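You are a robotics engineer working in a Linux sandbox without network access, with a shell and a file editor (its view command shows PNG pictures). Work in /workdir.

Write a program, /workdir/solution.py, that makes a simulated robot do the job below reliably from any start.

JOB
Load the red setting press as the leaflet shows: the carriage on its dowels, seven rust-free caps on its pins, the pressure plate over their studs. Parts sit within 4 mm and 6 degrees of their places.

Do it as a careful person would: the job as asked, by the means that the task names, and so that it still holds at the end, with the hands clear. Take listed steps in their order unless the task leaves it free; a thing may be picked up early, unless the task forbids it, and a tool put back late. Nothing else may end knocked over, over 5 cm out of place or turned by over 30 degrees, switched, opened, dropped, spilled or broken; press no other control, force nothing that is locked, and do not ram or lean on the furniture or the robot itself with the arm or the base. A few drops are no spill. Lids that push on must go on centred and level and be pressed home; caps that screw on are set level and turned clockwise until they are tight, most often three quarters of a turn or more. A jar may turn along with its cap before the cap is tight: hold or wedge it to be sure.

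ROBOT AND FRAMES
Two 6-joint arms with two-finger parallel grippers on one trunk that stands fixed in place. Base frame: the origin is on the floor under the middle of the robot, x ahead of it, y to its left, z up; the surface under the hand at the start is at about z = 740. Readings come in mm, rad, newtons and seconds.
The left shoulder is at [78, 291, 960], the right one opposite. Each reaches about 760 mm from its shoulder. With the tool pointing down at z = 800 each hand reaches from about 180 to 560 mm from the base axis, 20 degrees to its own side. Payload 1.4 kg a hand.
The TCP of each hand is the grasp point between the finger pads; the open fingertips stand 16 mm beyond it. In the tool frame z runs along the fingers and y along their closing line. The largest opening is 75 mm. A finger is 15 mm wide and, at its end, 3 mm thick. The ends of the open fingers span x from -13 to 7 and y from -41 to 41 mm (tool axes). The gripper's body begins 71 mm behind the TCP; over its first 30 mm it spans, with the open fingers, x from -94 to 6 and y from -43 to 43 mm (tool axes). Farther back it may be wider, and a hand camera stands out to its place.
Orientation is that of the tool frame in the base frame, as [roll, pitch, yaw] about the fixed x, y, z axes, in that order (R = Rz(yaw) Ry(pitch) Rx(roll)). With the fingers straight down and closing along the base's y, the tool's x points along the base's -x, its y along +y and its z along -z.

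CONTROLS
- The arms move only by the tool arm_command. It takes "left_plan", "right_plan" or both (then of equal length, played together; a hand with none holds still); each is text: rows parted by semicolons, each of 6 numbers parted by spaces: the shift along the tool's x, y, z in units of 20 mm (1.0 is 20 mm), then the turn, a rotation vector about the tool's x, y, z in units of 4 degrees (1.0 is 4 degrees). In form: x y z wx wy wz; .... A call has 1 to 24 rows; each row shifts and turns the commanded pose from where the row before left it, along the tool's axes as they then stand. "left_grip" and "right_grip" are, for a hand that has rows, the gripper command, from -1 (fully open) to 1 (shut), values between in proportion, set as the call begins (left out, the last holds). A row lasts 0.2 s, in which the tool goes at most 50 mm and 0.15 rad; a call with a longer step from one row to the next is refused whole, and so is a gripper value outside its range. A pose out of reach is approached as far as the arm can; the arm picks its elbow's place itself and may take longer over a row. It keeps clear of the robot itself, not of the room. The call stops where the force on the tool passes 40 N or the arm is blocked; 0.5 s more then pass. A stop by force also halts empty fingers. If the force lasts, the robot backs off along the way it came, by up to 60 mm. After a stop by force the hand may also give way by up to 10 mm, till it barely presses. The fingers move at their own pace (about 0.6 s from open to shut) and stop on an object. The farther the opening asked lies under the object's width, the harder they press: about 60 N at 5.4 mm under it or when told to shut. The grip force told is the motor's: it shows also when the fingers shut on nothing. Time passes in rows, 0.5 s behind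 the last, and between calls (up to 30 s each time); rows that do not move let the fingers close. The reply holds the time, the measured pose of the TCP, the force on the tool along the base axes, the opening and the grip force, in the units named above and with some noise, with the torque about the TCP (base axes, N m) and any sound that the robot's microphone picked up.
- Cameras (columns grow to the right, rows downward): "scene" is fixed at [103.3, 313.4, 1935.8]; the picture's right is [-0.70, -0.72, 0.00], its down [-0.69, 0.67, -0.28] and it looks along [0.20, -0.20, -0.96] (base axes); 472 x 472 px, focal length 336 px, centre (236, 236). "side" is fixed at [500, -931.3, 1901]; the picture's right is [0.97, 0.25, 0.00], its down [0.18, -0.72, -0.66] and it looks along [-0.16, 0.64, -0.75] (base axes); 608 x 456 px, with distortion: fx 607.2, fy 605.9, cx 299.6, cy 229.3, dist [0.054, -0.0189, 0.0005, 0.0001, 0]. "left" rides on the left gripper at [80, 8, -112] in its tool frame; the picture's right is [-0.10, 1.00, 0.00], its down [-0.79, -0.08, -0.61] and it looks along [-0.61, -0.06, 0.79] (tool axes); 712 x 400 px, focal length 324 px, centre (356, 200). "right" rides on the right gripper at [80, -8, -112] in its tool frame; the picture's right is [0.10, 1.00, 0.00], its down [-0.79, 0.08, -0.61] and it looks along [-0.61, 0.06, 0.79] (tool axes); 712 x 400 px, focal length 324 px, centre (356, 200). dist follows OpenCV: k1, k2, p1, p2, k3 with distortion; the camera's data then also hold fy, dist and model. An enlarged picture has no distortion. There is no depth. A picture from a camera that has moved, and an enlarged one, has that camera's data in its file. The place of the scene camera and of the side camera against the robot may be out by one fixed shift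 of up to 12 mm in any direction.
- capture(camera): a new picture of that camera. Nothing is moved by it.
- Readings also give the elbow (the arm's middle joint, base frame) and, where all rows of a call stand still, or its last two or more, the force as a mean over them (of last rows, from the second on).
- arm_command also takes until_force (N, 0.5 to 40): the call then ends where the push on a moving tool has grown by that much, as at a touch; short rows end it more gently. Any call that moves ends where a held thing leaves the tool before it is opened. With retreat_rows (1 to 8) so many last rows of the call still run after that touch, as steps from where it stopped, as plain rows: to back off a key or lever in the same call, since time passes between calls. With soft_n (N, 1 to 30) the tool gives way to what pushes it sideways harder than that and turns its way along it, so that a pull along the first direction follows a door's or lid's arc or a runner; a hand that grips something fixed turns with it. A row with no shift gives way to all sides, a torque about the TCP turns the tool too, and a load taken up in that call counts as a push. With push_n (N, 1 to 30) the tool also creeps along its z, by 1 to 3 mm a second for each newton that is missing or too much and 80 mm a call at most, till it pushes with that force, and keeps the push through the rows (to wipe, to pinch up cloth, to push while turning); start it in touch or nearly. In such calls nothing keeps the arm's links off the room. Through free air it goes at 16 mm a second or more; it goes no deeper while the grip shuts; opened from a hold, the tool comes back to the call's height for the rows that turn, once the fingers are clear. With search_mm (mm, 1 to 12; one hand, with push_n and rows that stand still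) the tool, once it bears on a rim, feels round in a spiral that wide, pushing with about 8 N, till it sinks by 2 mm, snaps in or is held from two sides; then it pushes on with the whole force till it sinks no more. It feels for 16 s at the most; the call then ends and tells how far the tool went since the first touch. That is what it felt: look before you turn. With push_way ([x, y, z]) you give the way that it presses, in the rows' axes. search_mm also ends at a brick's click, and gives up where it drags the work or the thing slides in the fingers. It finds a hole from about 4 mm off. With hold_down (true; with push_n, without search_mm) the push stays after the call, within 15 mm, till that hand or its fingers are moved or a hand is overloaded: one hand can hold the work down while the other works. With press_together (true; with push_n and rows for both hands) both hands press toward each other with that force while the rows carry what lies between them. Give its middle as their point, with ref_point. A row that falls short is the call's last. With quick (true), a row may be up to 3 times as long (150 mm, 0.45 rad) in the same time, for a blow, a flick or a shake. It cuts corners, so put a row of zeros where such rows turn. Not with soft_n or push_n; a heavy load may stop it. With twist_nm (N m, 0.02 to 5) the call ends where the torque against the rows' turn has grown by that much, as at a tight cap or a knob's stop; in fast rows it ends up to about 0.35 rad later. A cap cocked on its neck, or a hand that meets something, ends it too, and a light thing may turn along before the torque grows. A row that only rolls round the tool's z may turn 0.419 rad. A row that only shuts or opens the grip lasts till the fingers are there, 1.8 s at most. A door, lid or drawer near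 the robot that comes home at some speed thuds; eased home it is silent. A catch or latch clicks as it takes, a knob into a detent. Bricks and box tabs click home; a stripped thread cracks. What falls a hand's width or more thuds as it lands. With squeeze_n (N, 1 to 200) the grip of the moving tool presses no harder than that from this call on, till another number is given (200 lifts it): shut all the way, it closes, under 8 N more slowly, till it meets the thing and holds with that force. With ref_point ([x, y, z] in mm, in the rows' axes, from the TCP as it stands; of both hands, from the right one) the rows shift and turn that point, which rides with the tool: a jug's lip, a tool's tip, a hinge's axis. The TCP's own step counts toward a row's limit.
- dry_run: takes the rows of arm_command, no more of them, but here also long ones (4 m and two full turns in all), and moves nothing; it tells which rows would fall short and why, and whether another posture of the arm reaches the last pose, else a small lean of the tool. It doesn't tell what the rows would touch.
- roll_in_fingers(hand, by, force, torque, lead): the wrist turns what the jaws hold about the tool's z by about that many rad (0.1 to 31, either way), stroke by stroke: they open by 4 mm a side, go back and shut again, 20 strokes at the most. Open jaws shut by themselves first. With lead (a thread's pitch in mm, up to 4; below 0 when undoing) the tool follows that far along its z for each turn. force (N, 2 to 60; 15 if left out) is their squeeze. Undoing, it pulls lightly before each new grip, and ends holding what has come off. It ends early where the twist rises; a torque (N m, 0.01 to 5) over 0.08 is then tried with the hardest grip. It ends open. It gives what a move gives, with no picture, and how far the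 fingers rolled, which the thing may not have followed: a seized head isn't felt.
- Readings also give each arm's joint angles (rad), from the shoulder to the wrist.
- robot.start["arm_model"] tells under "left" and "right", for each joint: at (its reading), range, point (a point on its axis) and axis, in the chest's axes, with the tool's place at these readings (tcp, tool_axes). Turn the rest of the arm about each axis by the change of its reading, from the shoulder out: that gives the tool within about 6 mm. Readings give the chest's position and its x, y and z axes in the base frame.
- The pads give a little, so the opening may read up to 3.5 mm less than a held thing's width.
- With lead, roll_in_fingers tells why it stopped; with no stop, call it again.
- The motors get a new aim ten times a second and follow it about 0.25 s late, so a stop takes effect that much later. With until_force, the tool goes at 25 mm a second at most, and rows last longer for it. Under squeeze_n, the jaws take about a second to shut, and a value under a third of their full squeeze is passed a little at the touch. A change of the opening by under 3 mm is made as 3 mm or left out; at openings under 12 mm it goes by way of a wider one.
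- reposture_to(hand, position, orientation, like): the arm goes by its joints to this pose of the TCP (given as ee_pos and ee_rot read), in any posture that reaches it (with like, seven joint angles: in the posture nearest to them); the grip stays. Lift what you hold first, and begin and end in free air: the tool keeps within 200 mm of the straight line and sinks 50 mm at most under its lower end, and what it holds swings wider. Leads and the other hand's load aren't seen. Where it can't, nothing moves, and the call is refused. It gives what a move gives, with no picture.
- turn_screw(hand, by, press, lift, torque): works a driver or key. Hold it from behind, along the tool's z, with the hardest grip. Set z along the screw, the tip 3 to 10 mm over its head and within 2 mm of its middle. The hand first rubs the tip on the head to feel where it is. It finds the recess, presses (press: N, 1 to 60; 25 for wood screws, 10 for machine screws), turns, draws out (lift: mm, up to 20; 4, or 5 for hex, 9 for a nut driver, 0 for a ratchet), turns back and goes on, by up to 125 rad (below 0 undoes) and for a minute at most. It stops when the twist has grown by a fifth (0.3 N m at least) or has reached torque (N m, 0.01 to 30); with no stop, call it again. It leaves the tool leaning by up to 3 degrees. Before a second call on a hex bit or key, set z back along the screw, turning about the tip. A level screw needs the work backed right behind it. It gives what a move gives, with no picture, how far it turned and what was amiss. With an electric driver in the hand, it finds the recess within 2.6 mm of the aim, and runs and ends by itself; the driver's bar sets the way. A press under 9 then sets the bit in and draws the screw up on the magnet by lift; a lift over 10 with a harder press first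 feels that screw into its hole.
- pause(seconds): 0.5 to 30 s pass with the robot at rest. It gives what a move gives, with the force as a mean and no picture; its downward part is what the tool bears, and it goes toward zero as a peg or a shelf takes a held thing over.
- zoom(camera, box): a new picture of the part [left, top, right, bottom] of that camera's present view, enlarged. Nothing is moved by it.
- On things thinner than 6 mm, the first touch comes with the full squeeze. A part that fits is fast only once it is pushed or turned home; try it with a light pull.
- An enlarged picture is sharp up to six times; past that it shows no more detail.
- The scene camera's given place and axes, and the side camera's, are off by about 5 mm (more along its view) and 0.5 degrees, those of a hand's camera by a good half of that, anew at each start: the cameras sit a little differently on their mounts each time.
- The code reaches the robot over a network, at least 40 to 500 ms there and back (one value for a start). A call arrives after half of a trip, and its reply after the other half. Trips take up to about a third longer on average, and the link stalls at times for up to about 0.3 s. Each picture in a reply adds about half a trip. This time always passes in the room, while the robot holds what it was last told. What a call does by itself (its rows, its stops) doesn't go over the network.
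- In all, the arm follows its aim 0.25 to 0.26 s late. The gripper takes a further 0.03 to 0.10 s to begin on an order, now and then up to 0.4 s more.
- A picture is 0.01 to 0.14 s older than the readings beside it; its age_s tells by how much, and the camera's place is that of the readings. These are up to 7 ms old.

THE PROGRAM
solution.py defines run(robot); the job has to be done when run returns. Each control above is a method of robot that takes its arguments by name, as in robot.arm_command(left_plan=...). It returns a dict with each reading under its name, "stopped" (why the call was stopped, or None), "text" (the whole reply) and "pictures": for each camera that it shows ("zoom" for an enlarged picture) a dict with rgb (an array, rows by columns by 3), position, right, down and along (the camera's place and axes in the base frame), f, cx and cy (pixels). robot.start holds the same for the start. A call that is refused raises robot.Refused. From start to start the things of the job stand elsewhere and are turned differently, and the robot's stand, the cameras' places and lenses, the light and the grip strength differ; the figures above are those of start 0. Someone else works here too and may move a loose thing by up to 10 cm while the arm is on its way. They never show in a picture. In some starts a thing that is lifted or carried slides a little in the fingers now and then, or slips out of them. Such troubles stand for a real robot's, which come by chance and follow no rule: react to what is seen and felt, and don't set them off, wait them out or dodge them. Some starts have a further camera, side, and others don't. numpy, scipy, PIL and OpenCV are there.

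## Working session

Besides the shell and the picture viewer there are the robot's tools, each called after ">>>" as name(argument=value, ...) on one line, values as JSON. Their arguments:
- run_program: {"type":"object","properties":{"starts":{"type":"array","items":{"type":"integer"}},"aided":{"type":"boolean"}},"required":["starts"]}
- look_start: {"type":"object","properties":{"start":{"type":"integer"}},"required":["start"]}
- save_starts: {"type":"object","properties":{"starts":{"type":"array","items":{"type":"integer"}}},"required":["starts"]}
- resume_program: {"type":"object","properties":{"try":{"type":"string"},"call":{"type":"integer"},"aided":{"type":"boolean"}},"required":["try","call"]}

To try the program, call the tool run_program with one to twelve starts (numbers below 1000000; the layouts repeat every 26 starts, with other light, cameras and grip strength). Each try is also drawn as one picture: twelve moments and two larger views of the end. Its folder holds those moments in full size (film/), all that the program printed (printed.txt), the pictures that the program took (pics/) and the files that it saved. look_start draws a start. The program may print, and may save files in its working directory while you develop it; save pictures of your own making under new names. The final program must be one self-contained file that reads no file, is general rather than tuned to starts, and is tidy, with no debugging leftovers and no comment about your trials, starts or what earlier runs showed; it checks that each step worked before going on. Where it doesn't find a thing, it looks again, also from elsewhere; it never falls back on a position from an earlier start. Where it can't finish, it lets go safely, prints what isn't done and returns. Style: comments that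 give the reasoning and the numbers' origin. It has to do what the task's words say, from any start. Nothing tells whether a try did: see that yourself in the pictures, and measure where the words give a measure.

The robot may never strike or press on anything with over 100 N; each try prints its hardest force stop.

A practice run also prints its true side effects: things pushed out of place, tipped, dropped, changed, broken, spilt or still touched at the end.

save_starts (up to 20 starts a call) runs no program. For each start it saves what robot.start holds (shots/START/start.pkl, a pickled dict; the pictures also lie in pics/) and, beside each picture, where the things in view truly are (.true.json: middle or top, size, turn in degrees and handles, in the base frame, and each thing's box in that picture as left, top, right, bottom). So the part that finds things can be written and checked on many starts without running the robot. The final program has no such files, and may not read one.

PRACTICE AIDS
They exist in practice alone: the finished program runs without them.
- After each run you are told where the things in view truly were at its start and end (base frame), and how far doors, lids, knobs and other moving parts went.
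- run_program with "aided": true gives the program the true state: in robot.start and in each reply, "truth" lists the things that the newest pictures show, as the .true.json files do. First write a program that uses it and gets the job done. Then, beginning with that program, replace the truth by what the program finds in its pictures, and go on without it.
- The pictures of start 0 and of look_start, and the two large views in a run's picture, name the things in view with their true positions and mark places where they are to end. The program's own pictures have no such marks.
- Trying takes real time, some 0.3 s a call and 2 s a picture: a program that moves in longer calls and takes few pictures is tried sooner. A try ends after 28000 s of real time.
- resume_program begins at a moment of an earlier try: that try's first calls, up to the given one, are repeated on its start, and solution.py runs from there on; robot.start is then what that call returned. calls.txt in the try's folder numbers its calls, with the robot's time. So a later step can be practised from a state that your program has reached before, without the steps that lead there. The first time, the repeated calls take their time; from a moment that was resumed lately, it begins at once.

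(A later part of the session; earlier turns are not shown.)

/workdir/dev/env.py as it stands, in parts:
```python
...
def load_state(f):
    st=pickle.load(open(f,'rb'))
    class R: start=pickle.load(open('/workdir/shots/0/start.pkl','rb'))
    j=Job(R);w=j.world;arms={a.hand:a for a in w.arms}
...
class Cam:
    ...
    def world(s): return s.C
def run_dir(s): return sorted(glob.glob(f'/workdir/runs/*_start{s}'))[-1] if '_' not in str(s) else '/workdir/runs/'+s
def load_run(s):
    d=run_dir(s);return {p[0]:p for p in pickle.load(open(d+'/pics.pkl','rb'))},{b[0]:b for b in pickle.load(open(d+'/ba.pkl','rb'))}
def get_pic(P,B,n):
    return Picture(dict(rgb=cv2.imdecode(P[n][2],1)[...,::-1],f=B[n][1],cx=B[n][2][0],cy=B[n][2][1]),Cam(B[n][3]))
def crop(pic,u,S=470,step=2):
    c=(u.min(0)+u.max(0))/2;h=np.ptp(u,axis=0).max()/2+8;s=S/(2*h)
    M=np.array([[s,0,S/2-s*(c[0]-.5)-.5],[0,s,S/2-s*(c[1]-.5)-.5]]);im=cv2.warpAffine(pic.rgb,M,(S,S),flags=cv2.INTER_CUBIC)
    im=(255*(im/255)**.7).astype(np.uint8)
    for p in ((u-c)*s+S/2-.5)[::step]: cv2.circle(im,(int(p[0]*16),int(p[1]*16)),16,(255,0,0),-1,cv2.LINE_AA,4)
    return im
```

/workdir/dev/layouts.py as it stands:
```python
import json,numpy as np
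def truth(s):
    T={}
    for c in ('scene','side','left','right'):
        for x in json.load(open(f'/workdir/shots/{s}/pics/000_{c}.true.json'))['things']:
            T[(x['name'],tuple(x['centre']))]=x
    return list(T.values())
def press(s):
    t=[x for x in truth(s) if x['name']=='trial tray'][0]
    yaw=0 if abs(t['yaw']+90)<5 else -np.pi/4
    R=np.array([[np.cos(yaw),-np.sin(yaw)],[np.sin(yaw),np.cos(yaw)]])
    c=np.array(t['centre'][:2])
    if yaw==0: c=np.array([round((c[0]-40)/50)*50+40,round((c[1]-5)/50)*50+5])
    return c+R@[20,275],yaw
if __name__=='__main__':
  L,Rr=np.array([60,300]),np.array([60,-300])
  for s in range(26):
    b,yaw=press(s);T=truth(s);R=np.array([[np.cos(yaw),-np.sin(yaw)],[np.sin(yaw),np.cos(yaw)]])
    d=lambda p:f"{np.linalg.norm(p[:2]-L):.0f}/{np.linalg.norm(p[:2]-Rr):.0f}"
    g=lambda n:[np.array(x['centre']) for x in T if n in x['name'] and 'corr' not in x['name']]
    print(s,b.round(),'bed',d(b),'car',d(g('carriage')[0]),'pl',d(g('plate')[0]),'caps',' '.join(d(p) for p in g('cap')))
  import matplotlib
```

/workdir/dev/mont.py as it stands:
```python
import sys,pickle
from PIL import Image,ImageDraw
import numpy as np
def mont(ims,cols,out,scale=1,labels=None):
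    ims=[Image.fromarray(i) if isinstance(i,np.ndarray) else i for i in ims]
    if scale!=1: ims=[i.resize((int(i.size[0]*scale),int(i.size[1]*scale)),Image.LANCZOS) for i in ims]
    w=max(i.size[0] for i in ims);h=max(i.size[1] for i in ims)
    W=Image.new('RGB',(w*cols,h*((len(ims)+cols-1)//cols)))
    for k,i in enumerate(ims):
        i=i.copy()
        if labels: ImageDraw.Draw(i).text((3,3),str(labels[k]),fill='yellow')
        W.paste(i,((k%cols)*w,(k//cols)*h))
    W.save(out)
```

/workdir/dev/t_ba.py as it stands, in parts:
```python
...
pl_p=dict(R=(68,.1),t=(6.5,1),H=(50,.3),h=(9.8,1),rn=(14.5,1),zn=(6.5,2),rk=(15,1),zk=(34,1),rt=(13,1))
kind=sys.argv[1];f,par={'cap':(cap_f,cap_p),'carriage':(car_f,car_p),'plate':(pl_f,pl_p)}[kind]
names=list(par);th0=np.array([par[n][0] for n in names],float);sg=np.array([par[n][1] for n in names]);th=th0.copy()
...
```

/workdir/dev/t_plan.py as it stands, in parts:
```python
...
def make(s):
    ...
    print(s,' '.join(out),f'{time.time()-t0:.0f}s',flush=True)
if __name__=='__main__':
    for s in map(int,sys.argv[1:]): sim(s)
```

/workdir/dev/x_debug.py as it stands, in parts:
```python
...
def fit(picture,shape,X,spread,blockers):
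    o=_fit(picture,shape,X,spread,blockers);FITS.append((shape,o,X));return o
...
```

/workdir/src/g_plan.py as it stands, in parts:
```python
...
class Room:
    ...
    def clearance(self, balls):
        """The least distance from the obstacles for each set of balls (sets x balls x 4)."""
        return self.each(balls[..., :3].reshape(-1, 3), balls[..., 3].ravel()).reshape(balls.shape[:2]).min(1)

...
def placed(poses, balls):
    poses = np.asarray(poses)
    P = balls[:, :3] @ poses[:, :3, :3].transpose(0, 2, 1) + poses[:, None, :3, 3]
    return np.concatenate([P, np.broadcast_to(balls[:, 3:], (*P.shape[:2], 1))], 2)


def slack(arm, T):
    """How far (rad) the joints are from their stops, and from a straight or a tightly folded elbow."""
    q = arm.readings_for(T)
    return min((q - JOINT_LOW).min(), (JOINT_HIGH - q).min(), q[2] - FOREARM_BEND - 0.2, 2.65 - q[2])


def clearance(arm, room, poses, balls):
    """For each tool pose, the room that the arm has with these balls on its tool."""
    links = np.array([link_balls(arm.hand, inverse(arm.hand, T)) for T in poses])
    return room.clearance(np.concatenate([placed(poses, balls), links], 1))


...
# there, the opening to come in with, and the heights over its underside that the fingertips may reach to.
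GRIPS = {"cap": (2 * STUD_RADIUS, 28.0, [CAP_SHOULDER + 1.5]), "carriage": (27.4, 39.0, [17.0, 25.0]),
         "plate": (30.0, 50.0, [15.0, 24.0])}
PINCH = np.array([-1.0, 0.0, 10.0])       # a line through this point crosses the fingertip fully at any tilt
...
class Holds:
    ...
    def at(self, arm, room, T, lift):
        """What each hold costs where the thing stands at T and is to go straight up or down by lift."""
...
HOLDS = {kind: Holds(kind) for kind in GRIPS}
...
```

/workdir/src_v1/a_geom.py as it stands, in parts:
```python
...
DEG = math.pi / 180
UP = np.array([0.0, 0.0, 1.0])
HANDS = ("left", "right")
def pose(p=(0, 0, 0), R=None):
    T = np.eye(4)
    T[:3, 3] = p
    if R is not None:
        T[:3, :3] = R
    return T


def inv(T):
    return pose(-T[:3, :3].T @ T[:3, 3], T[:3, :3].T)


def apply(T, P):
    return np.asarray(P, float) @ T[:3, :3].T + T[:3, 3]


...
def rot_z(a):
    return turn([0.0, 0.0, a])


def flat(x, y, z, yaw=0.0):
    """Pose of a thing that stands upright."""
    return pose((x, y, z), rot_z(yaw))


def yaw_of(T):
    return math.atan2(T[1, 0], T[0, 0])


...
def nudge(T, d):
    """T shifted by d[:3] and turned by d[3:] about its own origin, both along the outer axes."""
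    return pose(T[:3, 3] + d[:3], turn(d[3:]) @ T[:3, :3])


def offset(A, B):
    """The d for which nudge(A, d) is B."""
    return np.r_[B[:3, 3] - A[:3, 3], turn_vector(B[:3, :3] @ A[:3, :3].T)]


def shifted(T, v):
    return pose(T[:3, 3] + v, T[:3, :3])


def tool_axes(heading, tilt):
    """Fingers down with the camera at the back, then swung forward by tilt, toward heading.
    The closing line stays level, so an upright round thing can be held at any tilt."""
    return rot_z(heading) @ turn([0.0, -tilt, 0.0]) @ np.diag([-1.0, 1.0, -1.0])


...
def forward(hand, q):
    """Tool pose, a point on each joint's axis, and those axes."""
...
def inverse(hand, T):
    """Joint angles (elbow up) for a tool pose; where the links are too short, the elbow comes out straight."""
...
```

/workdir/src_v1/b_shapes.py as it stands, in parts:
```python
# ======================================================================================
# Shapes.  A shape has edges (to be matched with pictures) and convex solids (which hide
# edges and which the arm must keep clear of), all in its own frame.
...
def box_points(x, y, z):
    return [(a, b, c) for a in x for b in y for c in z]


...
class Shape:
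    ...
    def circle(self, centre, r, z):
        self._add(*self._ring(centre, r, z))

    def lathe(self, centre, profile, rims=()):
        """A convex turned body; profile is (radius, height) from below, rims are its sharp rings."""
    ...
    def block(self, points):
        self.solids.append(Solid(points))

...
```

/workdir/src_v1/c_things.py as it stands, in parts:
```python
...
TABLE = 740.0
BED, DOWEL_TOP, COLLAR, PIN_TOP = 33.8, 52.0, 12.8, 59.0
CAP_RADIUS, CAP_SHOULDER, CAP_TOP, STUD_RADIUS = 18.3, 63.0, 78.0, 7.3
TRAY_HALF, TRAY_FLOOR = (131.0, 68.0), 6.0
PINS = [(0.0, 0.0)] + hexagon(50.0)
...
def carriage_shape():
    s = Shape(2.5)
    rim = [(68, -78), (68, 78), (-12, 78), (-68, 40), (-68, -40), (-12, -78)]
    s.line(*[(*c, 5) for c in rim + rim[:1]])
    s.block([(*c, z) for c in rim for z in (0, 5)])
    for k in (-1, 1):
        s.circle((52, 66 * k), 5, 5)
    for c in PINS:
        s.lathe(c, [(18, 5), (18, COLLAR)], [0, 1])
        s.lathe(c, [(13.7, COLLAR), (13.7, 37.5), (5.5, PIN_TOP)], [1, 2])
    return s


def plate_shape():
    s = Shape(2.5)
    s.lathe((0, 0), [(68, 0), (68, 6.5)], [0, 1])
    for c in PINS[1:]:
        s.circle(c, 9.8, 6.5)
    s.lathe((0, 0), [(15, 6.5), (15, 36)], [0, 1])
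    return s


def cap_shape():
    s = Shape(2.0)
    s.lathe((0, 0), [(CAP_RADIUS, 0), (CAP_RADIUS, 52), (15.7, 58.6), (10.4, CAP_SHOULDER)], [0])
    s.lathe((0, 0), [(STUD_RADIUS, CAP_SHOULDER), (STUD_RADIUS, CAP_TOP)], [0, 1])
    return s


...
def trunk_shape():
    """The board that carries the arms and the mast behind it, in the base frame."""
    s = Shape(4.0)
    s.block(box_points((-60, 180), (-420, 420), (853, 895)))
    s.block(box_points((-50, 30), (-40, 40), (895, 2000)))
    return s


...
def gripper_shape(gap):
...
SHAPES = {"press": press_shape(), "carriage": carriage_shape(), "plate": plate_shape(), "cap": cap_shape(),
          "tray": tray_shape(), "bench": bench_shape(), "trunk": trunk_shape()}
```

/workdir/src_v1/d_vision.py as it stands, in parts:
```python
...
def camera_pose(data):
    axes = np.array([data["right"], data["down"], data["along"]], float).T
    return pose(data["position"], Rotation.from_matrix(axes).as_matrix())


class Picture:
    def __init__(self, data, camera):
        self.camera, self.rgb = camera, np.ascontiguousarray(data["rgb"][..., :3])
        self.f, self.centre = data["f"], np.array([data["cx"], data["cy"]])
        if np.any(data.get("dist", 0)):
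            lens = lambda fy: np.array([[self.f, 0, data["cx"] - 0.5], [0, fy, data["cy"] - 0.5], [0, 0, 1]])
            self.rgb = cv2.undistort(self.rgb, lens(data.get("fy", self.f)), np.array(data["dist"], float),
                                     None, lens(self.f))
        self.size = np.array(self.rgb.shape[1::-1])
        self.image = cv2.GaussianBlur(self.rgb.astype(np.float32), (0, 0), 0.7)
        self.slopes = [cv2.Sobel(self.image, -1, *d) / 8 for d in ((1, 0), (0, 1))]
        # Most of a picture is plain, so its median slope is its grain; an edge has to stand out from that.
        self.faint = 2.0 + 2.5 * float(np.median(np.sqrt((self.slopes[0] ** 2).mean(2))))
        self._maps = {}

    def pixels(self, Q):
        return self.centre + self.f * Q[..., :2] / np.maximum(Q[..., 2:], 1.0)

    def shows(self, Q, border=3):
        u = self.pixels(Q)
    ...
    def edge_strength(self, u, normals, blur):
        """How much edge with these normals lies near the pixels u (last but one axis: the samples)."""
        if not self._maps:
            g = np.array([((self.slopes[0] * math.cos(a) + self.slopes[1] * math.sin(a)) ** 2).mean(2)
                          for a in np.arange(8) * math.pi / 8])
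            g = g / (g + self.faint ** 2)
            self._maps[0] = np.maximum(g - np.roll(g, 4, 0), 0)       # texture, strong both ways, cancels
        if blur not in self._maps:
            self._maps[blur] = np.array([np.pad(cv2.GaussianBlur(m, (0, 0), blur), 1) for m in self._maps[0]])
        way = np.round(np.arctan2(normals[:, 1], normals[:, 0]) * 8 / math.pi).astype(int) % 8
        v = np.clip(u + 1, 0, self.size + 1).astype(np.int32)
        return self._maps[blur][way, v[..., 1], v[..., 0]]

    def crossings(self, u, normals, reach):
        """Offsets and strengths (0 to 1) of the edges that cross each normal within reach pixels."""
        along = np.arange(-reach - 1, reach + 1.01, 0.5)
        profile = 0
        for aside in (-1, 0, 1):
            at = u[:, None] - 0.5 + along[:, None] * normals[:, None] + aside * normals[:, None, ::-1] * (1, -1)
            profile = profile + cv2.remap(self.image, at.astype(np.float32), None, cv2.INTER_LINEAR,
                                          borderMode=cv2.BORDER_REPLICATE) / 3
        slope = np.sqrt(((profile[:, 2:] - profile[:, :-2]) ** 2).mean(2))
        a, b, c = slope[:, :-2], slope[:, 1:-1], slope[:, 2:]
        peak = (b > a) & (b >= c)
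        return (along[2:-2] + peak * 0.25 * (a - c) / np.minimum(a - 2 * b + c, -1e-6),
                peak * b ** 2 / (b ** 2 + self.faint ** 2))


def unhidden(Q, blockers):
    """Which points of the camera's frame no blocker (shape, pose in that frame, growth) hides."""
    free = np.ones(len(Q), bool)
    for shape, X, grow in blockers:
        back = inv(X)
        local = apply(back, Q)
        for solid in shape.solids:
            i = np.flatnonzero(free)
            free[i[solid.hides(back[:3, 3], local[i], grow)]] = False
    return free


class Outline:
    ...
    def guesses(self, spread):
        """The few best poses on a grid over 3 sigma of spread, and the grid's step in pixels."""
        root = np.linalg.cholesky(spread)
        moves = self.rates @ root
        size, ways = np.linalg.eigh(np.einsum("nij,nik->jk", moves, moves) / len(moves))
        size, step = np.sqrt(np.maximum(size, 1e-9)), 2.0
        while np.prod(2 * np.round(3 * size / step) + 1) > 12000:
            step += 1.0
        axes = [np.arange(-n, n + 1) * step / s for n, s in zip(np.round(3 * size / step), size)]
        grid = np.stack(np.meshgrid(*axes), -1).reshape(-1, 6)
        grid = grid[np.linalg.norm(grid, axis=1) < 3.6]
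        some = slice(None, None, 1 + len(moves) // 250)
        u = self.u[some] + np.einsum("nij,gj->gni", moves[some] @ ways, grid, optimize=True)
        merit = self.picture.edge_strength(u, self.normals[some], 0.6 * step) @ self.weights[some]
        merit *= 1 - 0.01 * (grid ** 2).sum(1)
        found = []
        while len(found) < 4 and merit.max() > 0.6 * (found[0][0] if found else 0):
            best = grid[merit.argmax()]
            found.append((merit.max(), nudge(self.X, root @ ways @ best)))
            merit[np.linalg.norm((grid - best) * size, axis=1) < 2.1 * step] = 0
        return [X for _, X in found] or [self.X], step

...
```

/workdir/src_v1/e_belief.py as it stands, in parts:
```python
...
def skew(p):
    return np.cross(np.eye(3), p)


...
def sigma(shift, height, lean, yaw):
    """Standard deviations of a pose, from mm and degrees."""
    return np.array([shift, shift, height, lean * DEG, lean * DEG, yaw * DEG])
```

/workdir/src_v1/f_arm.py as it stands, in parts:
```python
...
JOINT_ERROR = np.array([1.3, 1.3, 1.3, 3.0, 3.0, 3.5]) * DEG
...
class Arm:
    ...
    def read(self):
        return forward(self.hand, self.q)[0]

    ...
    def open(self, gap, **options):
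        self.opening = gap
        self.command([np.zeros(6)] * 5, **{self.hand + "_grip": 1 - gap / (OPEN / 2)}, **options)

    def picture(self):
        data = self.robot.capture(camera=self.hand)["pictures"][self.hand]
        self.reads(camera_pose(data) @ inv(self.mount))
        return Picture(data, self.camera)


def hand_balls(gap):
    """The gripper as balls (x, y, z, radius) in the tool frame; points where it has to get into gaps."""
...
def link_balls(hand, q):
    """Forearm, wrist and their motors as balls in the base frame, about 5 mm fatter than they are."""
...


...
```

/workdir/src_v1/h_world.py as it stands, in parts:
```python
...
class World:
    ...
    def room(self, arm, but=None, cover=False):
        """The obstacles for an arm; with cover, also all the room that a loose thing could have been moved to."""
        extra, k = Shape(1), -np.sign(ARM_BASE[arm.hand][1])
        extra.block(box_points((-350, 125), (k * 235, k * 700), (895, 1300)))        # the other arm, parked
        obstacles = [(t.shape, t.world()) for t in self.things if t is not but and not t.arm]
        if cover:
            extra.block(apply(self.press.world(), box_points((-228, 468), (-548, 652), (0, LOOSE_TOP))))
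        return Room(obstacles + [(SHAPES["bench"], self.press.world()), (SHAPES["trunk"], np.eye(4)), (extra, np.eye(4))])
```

```bash
cd /workdir && for x in "135 275" "138 288" "139 242" "139 317"; do set -- $x; echo == $1; grep -B3 -A5 "^\[$2\] TROUBLE" runs/016_start$1/log.txt | sed 's/[a-z]*[0-9]*:0\.[6-9][0-9]\/[0-9.]*\/[0-9]* //g' | cut -c1-150; done
```

```text
== 135
[271] take brigh20
[272]     left rows 5 {'left_grip': 0.2533333333333333} F [-0.2 -0.1 -0.8] gap 28.0 
[275]   pic85 left  | no: cap:0.55/0.7/3 
[275] TROUBLE the cap is not where it was
[277]   pic86 left brigh20:0.57/1.0/2 | no: 
[277] plan brigh17 [-171.1 -120.7   -0.3] yaw 0.1 lean 0.1 cost 2.2 left tilt -5 head -20 direct
[277] plan brigh20 [ 198.4 -287.6   -0.2] yaw 0.1 lean 0.1 cost 0.8 left tilt 40 head -30 direct
[279]   pic87 left  | no: cap:0.47/1.0/1 MISSED brigh20
[279] inspected brigh20 False [ 198.4 -287.6   -0.2] yaw 0.1 lean 0.1 TRUE bright [602.0, 45.0, 779.0] y-177.0 t0
== 138
[284] take brigh21
[285]     left rows 5 {'left_grip': 0.2533333333333333} F [-0.9  0.9  0.7] gap 28.1 
[288]   pic93 left | no: cap:0.54/1.0/1 
[288] TROUBLE the cap is not where it was
[290]   pic94 left | no:  
[290] plan brigh20 [-176.9 -284.6    0.2] yaw -0.1 lean 0.0 cost 0.2 left tilt 25 head -70 direct
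[290] plan brigh21 [-165.2 -172.1    0.2] yaw -0.1 lean 0.0 cost 0.2 left tilt 25 head -90 direct
[290] plan brigh22 [  81.2 -427.4   -0.3] yaw -0.1 lean 0.0 cost 1.0 right tilt 40 head -40 direct
[292]   pic95 left | no: 
== 139
[242]   found brigh26 0.61 [ -61.5 -409.1    0.3] yaw 1.2 lean 0.0
[242]   found rusty27 0.73 [ -36.8 -247.6    6.9] yaw 1.1 lean 0.0
[242] inspected brigh16 False [ -70.1 -405.1   -0.3] yaw 1.1 lean 0.0 TRUE bright [385.0, -421.0, 779.0] y-132.0 t0
[242] TROUBLE the cap is not where it was
[244]   pic89 right | no: cap:0.55/0.8/22 
[244] plan brigh18 [ 224.4 -344.2   -0.5] yaw 1.2 lean 0.2 cost 1.0 right tilt 40 head -10 direct
[244] plan brigh25 [  91.4 -176.6   -0.2] yaw 1.2 lean 0.1 cost 2.2 right tilt 50 head 80 direct
[244] plan brigh26 [ -61.2 -409.     0.4] yaw 1.2 lean 0.0 cost 0.3 right tilt 25 head -90 direct
[247]   pic90 right | no: 
== 139
[317]   found brigh28 0.69 [ -71.1 -408.1    0.2] yaw 1.2 lean 0.0
[317]   found rusty29 0.82 [ -48.3 -249.7    6.4] yaw 1.2 lean 0.0
[317] inspected brigh26 False [ -61.2 -408.9    0.3] yaw 1.2 lean 0.0 TRUE bright [385.0, -421.0, 779.0] y-132.0 t0
[317] TROUBLE the cap is not where it was
[319]   pic111 right | no: 
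[319] plan brigh28 [ -71.1 -407.     0.2] yaw 1.3 lean 0.0 cost 0.2 right tilt 25 head 50 direct
[321]   pic112 right | no: cap:0.43/1.0/8 cap:0.47/0.7/10 MISSED brigh28 rusty29
[321]   found brigh30 0.65 [ -61.5 -409.     0.3] yaw 1.3 lean 0.0
[321]   found rusty31 0.75 [ -37.3 -248.1    6.8] yaw 1.2 lean 0.0
```

```bash
cd /workdir && cat > /tmp/t.py <<'EOF'
exec(open('/workdir/dev/env.py').read())
ims=[]
for s,n in ((135,85),(135,87),(138,93)):
    P,B=load_run(s);ims.append(crop(get_pic(P,B,n),P[n][4][0],470,2))
P,B=load_run(139);im=get_pic(P,B,112).rgb.copy()
for us,c in((P[112][3],(0,255,0)),(P[112][4],(255,0,255))):
    for u in us:
        for p in u[::2]: cv2.circle(im,(int((p[0]-.5)*16),int((p[1]-.5)*16)),10,c,-1,cv2.LINE_AA,4)
cv2.imwrite('/tmp/a.png',np.hstack([i[35:435] for i in ims]+[im])[...,::-1])
EOF
python3 /tmp/t.py; grep -n 'pic8[6-8] \|pic11[0-3] ' runs/016_start139/log.txt | cut -c1-250
```

```text
129:[237]   pic86 right press12:0.76/0.3/1 carri14:0.80/0.2/0 olive19:0.71/0.8/4 olive20:0.79/0.8/2 blue22:0.76/0.4/0 | no:  
131:[240]   pic87 right press12:0.83/0.4/2 carri14:0.85/0.3/1 olive19:0.81/0.8/1 olive20:0.80/0.8/0 olive21:0.85/0.7/0 blue22:0.87/0.8/0 | no:  
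136:[242]   pic88 right tray13:0.84/0.4/11 | no: pre:0.97/0.0/1 cap:0.46/0.9/15 cap:0.19/0.7/4 cap:0.54/0.8/24 MISSED brigh16 rusty17
191:[317]   pic110 right tray13:0.82/0.5/3 | no: pre:0.98/0.0/1 cap:0.44/1.0/3 cap:0.30/0.7/9 MISSED brigh26 rusty27
196:[319]   pic111 right tray13:0.85/0.3/3 brigh28:0.69/1.0/2 rusty29:0.82/0.6/3 | no: pre:0.97/0.1/2 
198:[321]   pic112 right tray13:0.85/0.4/9 | no: pre:0.98/0.0/1 cap:0.43/1.0/8 cap:0.47/0.7/10 MISSED brigh28 rusty29
203:[323]   pic113 right tray13:0.82/0.4/7 | no: pre:0.97/0.1/3 cap:0.42/0.8/11 cap:0.23/0.7/7 MISSED brigh30 rusty31
```

View /tmp/a.png

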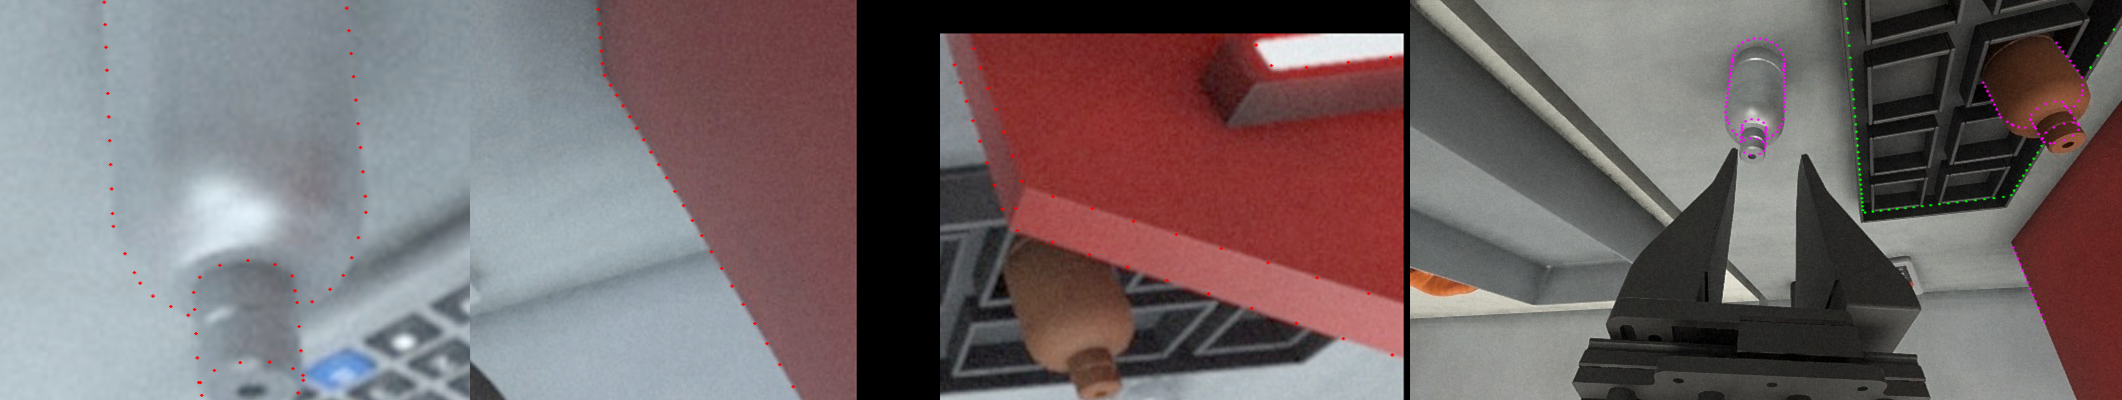

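```bash
cd /workdir && ls runs/016_start139/pics | sed -n '20,30p' | tr '\n' ' '; ls runs/016_start139/pics | wc -l; cat > dev/t_err.py <<'EOF'
# per picture camera pose from all things (at their final believed poses), against the readings
exec(open('/workdir/dev/env.py').read())
import os
def collect(s):
    P,B=load_run(s);d=run_dir(s);out=[]
    fs=[f for f in sorted(glob.glob(d+'/pics/*.json')) if not os.path.basename(f).startswith('000') and ('left' in f or 'right' in f)]
    ns=[n for n in sorted(B) if P[n][1]!='fixed'];assert len(fs)==len(ns),(len(fs),len(ns))
    st=json.load(open(d+'/pics/000_left.json'))
    for f,n in zip(fs,ns):
        b=B[n];hand=P[n][1];Cr=camera_pose(json.load(open(f)))
        pic=get_pic(P,B,n);view=inv(b[3]);bl=[(SHAPES[k],view@T,1.) for k,T in b[6][1:]]+[(gripper_shape(round(g)),view@T,2.5) for h,T,g in b[5]]
        X=view@b[6][0][1];H=np.block([[np.eye(3),-skew(X[:3,3])],[np.zeros((3,3)),np.eye(3)]])
        o=fit(pic,SHAPES['press'],X,H@np.diag(sigma(3,3,.8,.8)**2)@H.T,bl)
        held=[k for k,c,h,*_ in b[4] if h]
        if o and o.score>.7 and o.share>.12: out.append((n,hand,Cr,nudge(o.X,o.rest*0),o.info,held[0] if held else None))
    return out,B[max(B)][6][0][1]
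for s in sys.argv[1:]:
    r=collect(s);pickle.dump(r,open(f'/tmp/err{s}.pkl','wb'));print(s,len(r[0]))
EOF
python3 dev/t_err.py 132 134 135 & python3 dev/t_err.py 138 139 140; wait
```

```text
014_zoom.png 015_zoom.json 015_zoom.png 016_zoom.json 016_zoom.png 017_zoom.json 017_zoom.png 018_zoom.json 018_zoom.png 019_zoom.json 019_zoom.png 280
138 57
139 71
140 14
132 69
134 74
135 47
```

```bash
cd /workdir && cat > dev/t_err2.py <<'EOF'
exec(open('/workdir/dev/env.py').read())
from scipy.optimize import least_squares
st=pickle.load(open('/workdir/shots/0/start.pkl','rb'))
MOUNT={}
for h in HANDS:
    T=pose(st[h+'_ee_pos'],Rotation.from_euler('xyz',st[h+'_ee_rot']).as_matrix());MOUNT[h]=inv(T)@camera_pose(st['pictures'][h])
LOAD={None:0,'cap':.2,'carriage':.55,'plate':.35}
def torques(h,q,held,com=(-35,0,-95)):
    T,p,ax=forward(h,q);ms=[(1.2,(p[1]+p[2])/2,1),(.9,(p[2]+p[3])/2,2),(.45,(p[3]+p[4])/2,3),(.35,p[4],4),(.7,apply(T,com),5),(LOAD[held],T[:3,3]+10*T[:3,2]-20*UP,5)]
    return np.array([sum(np.cross(c-p[j],-9.81*m*UP)@ax[j]/1000 for m,c,k in ms if k>=j) for j in range(6)])
def load(s):
    D,Pr=pickle.load(open(f'/tmp/err{s}.pkl','rb'));R=[]
    for n,h,Cr,X,info,held in D:
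        q=inverse(h,Cr@inv(MOUNT[h]));cov=3*np.linalg.inv(info)+np.diag(sigma(.3,.3,.1,.1)**2)
        R.append((n,h,q,X,cov,torques(h,q,held),held))
    return R,Pr
def solve(s,feat,show=False):
    R,Pr=load(s);R=[r for r in R];nf=len(feat(R[0]));
    def model(x,r):
        n,h,q,X,cov,tau,held=r;y=x[3:].reshape(2,-1)[HANDS.index(h)]
        e=y[:6]+(y[12:].reshape(-1,6)*feat(r)).sum(0)
        T,p,ax=forward(h,q+e);C=T@nudge(MOUNT[h],y[6:12]);return C,inv(C)@nudge(Pr,np.r_[x[:2],0,0,0,x[2]]),p,ax
    sg=np.r_[30,30,.1,np.tile(np.r_[JOINT_ERROR,sigma(3,3,.3,.3),np.full(6*nf,2*DEG)],2)]
    Ws=[]
    for r in R:
        C,X,p,ax=model(np.zeros(len(sg)),r);Pp=(C@X)[:3,3];J=np.hstack([np.cross(ax,Pp-p)@C[:3,:3],ax@C[:3,:3]]).T
        S=r[4]+J@J.T*(.15*DEG)**2;Ws.append((np.linalg.inv(np.linalg.cholesky(S)),J))
    f=lambda x:np.r_[np.concatenate([W@offset(model(x*sg,r)[1],r[3]) for r,(W,J) in zip(R,Ws)]),x]
    o=least_squares(f,np.zeros(len(sg)),loss='soft_l1',f_scale=2,max_nfev=12);x=o.x*sg
    print(s,len(R),'cost/n',round(o.cost/len(R),2))
    for i,h in enumerate(HANDS):
        if sum(r[1]==h for r in R)>8: y=x[3:].reshape(2,-1)[i];print('  ',h,y[:6]/DEG,*(y[12:].reshape(-1,6)/DEG))
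    if show:
        for r,(W,J) in zip(R,Ws):
            d=offset(model(x,r)[1],r[3]);e=-J.T@np.linalg.solve(J@J.T+r[4]/DEG**2,d)
            if np.abs(e).max()>show*DEG: print('    ',r[0],r[1],r[6],'e',e/DEG,'tau',r[5],'q',r[2])
if __name__=='__main__':
  for s in (132,134,135,138,139):
    solve(s,lambda r:np.zeros((0,6)));solve(s,lambda r:np.array([np.tanh(r[5]/.03),r[5]/4]))
EOF
python3 dev/t_err2.py
```

```text
132 69 cost/n 1.6
   left [1.07 0.31 0.07 2.24 1.66 2.08]
   right [ 1.33  0.14 -0.46 -0.21 -0.22  0.59]
132 69 cost/n 1.36
   left [ 0.95 -0.11  0.09  1.67  1.71  1.96] [-0.   -0.26  0.2   0.73  0.15  0.19] [-0.    0.25 -0.08  0.03  1.25  0.  ]
   right [ 1.38 -0.19 -0.04 -0.49 -0.24  0.71] [-0.   -0.45 -0.09  0.28  0.15 -1.05] [-0.    0.29 -0.07  0.08  0.48 -0.01]
134 74 cost/n 1.04
   left [-0.93  0.39 -0.88  0.88  2.47 -1.55]
   right [-0.46  0.81 -1.3   1.52  0.48 -2.25]
134 74 cost/n 0.85
   left [-0.71  0.05 -0.16  0.8   2.47 -1.57] [ 0.    0.11 -0.39  0.03 -0.05  0.06] [-0.    0.1  -0.24  0.68  0.41  0.  ]
   right [-0.13 -0.31 -0.31  0.63  0.15 -2.05] [-0.   -0.75 -0.73  0.58  0.1   2.04] [-0.    0.46  0.49 -1.32  0.3   0.01]
135 47 cost/n 1.53
   left [ 0.04  0.29 -0.2   3.22 -0.11  1.07]
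135 47 cost/n 1.49
   left [ 0.04  0.09 -0.14  3.13 -0.12  1.06] [-0.    0.21 -0.33  0.05  0.07  0.16] [-0.   -0.01  0.21  0.19 -1.14 -0.  ]
138 57 cost/n 1.31
   left [ 0.62  0.14 -0.07  1.65 -0.38  1.25]
   right [-0.25  0.67 -0.81  1.67  1.32 -3.51]
138 57 cost/n 1.02
   left [ 0.55 -0.24  0.17  1.1  -0.48  1.29] [ 0.   -0.57  0.4   0.63 -0.16 -0.03] [ 0.    0.33 -0.44  0.39  0.42 -0.  ]
   right [-0.09 -0.21  0.05  1.57  1.1  -3.27] [ 0.   -0.49  0.11 -0.01  0.03  0.52] [-0.    0.39 -0.42  0.67  0.6   0.  ]
139 71 cost/n 1.26
   left [-1.69  0.93 -0.81 -0.16  0.84  4.63]
   right [-1.62  0.37 -0.81  4.63  0.58 -0.45]
139 71 cost/n 1.05
   left [-1.9  -0.12  0.26 -0.07  0.9   4.49] [ 0.   -0.29  0.63 -0.11  0.06 -0.31] [-0.    0.37 -0.84 -0.01 -0.04 -0.  ]
   right [-1.55  0.   -0.14  3.54  0.51 -0.39] [ 0.    0.01 -0.33  1.02  0.08  0.45] [-0.    0.14 -0.26  1.24  0.85  0.  ]
```

```bash
cd /workdir && python3 - <<'EOF'
p='src/c_things.py';s=open(p).read()
s=s.replace('BED, DOWEL_TOP, COLLAR, PIN_TOP = 33.8, 52.0, 12.8, 59.0','BED, DOWEL_TOP, COLLAR, PIN_TOP = 34.0, 52.0, 13.0, 59.0')
s=s.replace('STUD_RADIUS = 18.3, 63.0, 78.0, 7.3','STUD_RADIUS = 18.5, 62.7, 77.6, 7.5')
s=s.replace('[(18, 5), (18, COLLAR)]','[(17.8, 5), (17.8, COLLAR)]').replace('(13.7, 37.5), (5.5, PIN_TOP)','(13.7, 37.7), (5.4, PIN_TOP)')
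s=s.replace('''    s.lathe((0, 0), [(68, 0), (68, 6.5)], [0, 1])
    for c in PINS[1:]:
        s.circle(c, 9.8, 6.5)
    s.lathe((0, 0), [(15, 6.5), (15, 36)], [0, 1])''','''    s.lathe((0, 0), [(68, 0), (68, 6.5)], [1])
    for c in PINS[1:]:
        s.circle(c, 9.6, 6.5)
    s.lathe((0, 0), [(14.8, 7), (14.8, 34), (14, 36)], [0])''')
s=s.replace('(15.7, 58.6), (10.4, CAP_SHOULDER)','(15.7, 58.6), (10.3, CAP_SHOULDER)')
s=s.replace('''    s.block(box_points((-60, 180), (-420, 420), (853, 895)))
    s.block(box_points((-50, 30), (-40, 40), (895, 2000)))''','''    s.block(box_points((-100, 141), (-448, 448), (800, 870)))
    s.block(box_points((-80, 10), (-40, 40), (870, 2000)))''')
open(p,'w').write(s)
EOF
cat > dev/t_score.py <<'EOF'
exec(open('/workdir/dev/env.py').read())
import types
rng=np.random.default_rng(0);D=[]
for s in sys.argv[1:]:
    P,B=load_run(s)
    for n,b in B.items():
        if P[n][1]=='fixed' or n%2: continue
        view=inv(b[3]);bl0=[(gripper_shape(round(g)),view@T,2.5) for h,T,g in b[5]]
        for k,col,held,seated,X,sc in b[4]:
            if k=='cap' and not seated and not held and (col=='bright' or n%6==0):
                W=b[3]@X;bl=bl0+[(SHAPES[kk],view@T,1.) for kk,T in b[6] if np.linalg.norm(T[:3,3]-W[:3,3])>8]
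                D.append((s,n,col,X,bl))
                for _ in range(1):
                    a=rng.uniform(0,7);D.append((s,n,'none',view@shifted(W,rng.uniform(15,70)*np.array([np.cos(a),np.sin(a),0])),bl))
print(len(D))
src=open('/workdir/src/d_vision.py').read();src=src[src.index('    def crossings'):src.index('def unhidden')]
import textwrap
runs={s:load_run(s) for s in sys.argv[1:]}
for asides,f0,f1 in (((-1,0,1),2,2.5),((-1,0,1),1,2.5),((-3,-1.5,0,1.5,3),1,1.5),((-2,-1,0,1,2),1,1.5),((-2,-1,0,1,2),.5,2)):
    exec(textwrap.dedent(src.replace('(-1, 0, 1)',str(asides)).replace('REPLICATE) / 3',f'REPLICATE) / {len(asides)}')));Picture.crossings=crossings
    S={};last=None
    for s,n,col,X,bl in D:
        if last!=(s,n): pic=get_pic(*runs[s],n);pic.faint=f0+f1*(pic.faint-2)/2.5;last=(s,n)
        R=np.kron(np.eye(2),pic.camera.world()[:3,:3]);o=fit(pic,SHAPES['cap'],X,R.T@np.diag(sigma(2.5,.7,.3,.1)**2)@R,bl)
        if o and o.share>.5: S.setdefault(col if col in('bright','none') else 'dark',[]).append(o.score)
    print(asides,f0,f1,*[f"{k} {np.percentile(v,(50,90,97,100) if k=='none' else (0,3,10,50))}" for k,v in sorted(S.items())],flush=True)
EOF
python3 dev/t_score.py 135 138 > /tmp/1 & python3 dev/t_score.py 132 134 139 >/tmp/2; wait; cat /tmp/1 /tmp/2
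```

```text
150
(-1, 0, 1) 2 2.5 bright [0.55 0.56 0.61 0.7 ] dark [0.66 0.67 0.68 0.74] none [0.25 0.39 0.45 0.52]
(-1, 0, 1) 1 2.5 bright [0.6  0.63 0.66 0.74] dark [0.72 0.72 0.73 0.79] none [0.3  0.42 0.5  0.56]
(-3, -1.5, 0, 1.5, 3) 1 1.5 bright [0.61 0.69 0.71 0.79] dark [0.76 0.76 0.77 0.84] none [0.32 0.48 0.54 0.6 ]
(-2, -1, 0, 1, 2) 1 1.5 bright [0.63 0.69 0.71 0.78] dark [0.76 0.76 0.77 0.84] none [0.34 0.47 0.54 0.6 ]
(-2, -1, 0, 1, 2) 0.5 2 bright [0.63 0.7  0.72 0.79] dark [0.77 0.77 0.78 0.84] none [0.35 0.47 0.55 0.61]
202
(-1, 0, 1) 2 2.5 bright [0.55 0.65 0.7  0.82] dark [0.57 0.71 0.79 0.88] none [0.27 0.43 0.63 0.76]
(-1, 0, 1) 1 2.5 bright [0.61 0.71 0.76 0.85] dark [0.64 0.76 0.82 0.89] none [0.32 0.48 0.64 0.73]
(-3, -1.5, 0, 1.5, 3) 1 1.5 bright [0.64 0.75 0.8  0.86] dark [0.69 0.78 0.84 0.9 ] none [0.35 0.51 0.65 0.75]
(-2, -1, 0, 1, 2) 1 1.5 bright [0.66 0.76 0.8  0.87] dark [0.69 0.78 0.84 0.91] none [0.36 0.5  0.65 0.75]
(-2, -1, 0, 1, 2) 0.5 2 bright [0.67 0.77 0.8  0.87] dark [0.7  0.79 0.84 0.91] none [0.38 0.51 0.66 0.75]
```

```bash
cd /workdir && python3 - <<'EOF'
p='src/d_vision.py';s=open(p).read()
s=s.replace('self.faint = 2.0 + 2.5 * float','self.faint = 1.2 + 2.0 * float')
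s=s.replace('for aside in (-1, 0, 1):','for aside in range(-2, 3):').replace('BORDER_REPLICATE) / 3','BORDER_REPLICATE) / 5')
s=s.replace('''        self.slopes = [cv2.Sobel(self.image, -1, *d) / 8 for d in ((1, 0), (0, 1))]
''','')
s=s.replace('np.sqrt((self.slopes[0] ** 2).mean(2))','np.sqrt((self.slope(1, 0) ** 2).mean(2))')
s=s.replace('''        self._maps = {}

''','''        self._maps = {}

    def slope(self, *way):
        return cv2.Sobel(self.image, -1, *way) / 8

''')
s=s.replace('''            g = np.array([((self.slopes[0] * math.cos(a) + self.slopes[1] * math.sin(a)) ** 2).mean(2)
                          for a in np.arange(8) * math.pi / 8])
            g = g / (g + self.faint ** 2)
            self._maps[0] = np.maximum(g - np.roll(g, 4, 0), 0)       # texture, strong both ways, cancels
''','''            x, y = self.slope(1, 0), self.slope(0, 1)
            g = np.array([((x * math.cos(a) + y * math.sin(a)) ** 2).mean(2) for a in np.arange(8) * math.pi / 8])
            g = 255 * g / (g + 2 * self.faint ** 2)
            self._maps[0] = np.maximum(g - np.roll(g, 4, 0), 0).astype(np.uint8)     # texture, strong both ways, cancels
''')
s=s.replace('''        u = self.u[some] + np.einsum("nij,gj->gni", moves[some] @ ways, grid, optimize=True)
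        merit = self.picture.edge_strength(u, self.normals[some], 0.6 * step) @ self.weights[some]
''','''        merit = np.concatenate([
            self.picture.edge_strength(self.u[some] + np.tensordot(part, moves[some] @ ways, (1, 2)),
                                       self.normals[some], 0.6 * step) @ self.weights[some]
            for part in np.array_split(grid, 1 + len(grid) // 1000)])
''')
open(p,'w').write(s)
p='src/g_plan.py';s=open(p).read()
s=s.replace('(2 * STUD_RADIUS, 28.0,','(2 * STUD_RADIUS, 24.0,').replace('(30.0, 50.0,','(29.6, 44.0,')
open(p,'w').write(s)
p='src/h_world.py';s=open(p).read()
s=s.replace('(895, 1300)','(870, 1300)')
open(p,'w').write(s)
EOF
grep -h "press\b.*yaw\|found" runs/011_start121/*.txt | head -3; cat > /tmp/t.py <<'EOF'
exec(open('/workdir/dev/t_plan.py').read().split("if __name__")[0])
j=make(17);w=j.world;t=[t for t in w.things if t.kind=='plate'][0];print(t.T[:3,3],yaw_of(t.T)/DEG)
balls=hand_balls(0)
for arm in w.arms:
    room=w.room(arm,t);res=[]
    for k,c in enumerate(PINS[1:]):
        p=apply(t.T,(*c,1.5))
        for tilt in range(20,66,5):
            for hd in range(-90,61,10):
                for roll in (-90,-60,-30,0,30,60,90):
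                    R=tool_axes(hd*DEG,tilt*DEG)@rot_z(roll*DEG);tip=np.array(box_points((-7.5,6),(-3,3),(16,)))@R.T
                    G=pose(p-tip[tip[:,2].argmin()],R);sl=slack(arm,G)
                    if sl>-0.1:
                        b=balls[balls[:,2]<-10]
                        ch=room.clearance(placed([G],b))[0];cl=room.clearance(link_balls(arm.hand,inverse(arm.hand,G))[None])[0]
                        res.append((min(ch,cl,sl*100),k,tilt,hd,roll,round(float(sl),2),round(float(ch),1),round(float(cl),1)))
    print(arm.hand,*sorted(res)[::-1][:4],sep='\n');print('level',*[r for r in sorted(res)[::-1] if r[4]==0][:3],sep='\n')
H=HOLDS['plate']
print('cost of a take by place (press frame)')
for x in (100,60,20,-20,-60):
    print(x,[[round(float((H.at(a,w.room(a,t),w.press.T@flat(x,y,0),100)+H.cost).min()),1) for a in w.arms] for y in (230,260,290)])
EOF
python3 /tmp/t.py & python3 dev/t_plan.py 3 7 17 6; wait
```

```text
[ 737. -101.  740.] -146.00000000000003
left
(np.float64(-7.858983848622529), 5, 60, -50, 90, 0.11, -7.9, -2.8)
(np.float64(-9.066464847550018), 5, 60, -40, 90, 0.1, -9.1, -7.7)
(np.float64(-12.150229565636323), 5, 65, -50, 90, 0.31, -12.2, -0.7)
(np.float64(-14.219961600066426), 5, 65, -50, 60, 0.16, -14.2, 5.6)
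level
(np.float64(-40.28008367671487), 4, 65, -30, 0, -0.07, -40.3, 26.1)
right
(np.float64(0.583939805359023), 5, 50, -20, 0, 0.13, 0.6, 2.3)
(np.float64(-9.407533544942027), 4, 40, 20, -90, 0.07, -5.8, -9.4)
(np.float64(-9.913212735834207), 5, 40, 20, -30, 0.2, -9.1, -9.9)
(np.float64(-9.923290194664247), 5, 45, 10, -60, 0.5, -8.7, -9.9)
level
(np.float64(0.583939805359023), 5, 50, -20, 0, 0.13, 0.6, 2.3)
(np.float64(-9.924397050108468), 4, 50, 10, 0, 0.07, -8.3, -9.9)
(np.float64(-12.992073116368147), 5, 55, -20, 0, 0.37, -13.0, -0.8)
cost of a take by place (press frame)
100 [[inf, inf], [inf, inf], [inf, inf]]
60 [[inf, inf], [inf, 6.6], [inf, inf]]
20 [[8.9, inf], [inf, 7.6], [inf, 8.0]]
-20 [[6.8, 4.1], [8.5, inf], [inf, inf]]
-60 [[inf, inf], [4.4, 6.0], [inf, inf]]
3 L20:1 R60:9 L30:0 R25:0 R30:0 L35:1 R40:1 R45:1 L25:0 13s
7 R40:6 R50:4 R25:0 R20:0 R20:1 R25:0 R20:1 R-0:4 R45:2 12s
17 L40:12>R35:3 R25:0 R25:0 R20:0 R25:0 R25:1 L55:3 R-10:3 INF[97, 284] 15s
6 L25:9>L40:4 R35:1 R45:1 R35:0 R35:1 R40:1 R60:5 R65:11 L50:2 14s
```

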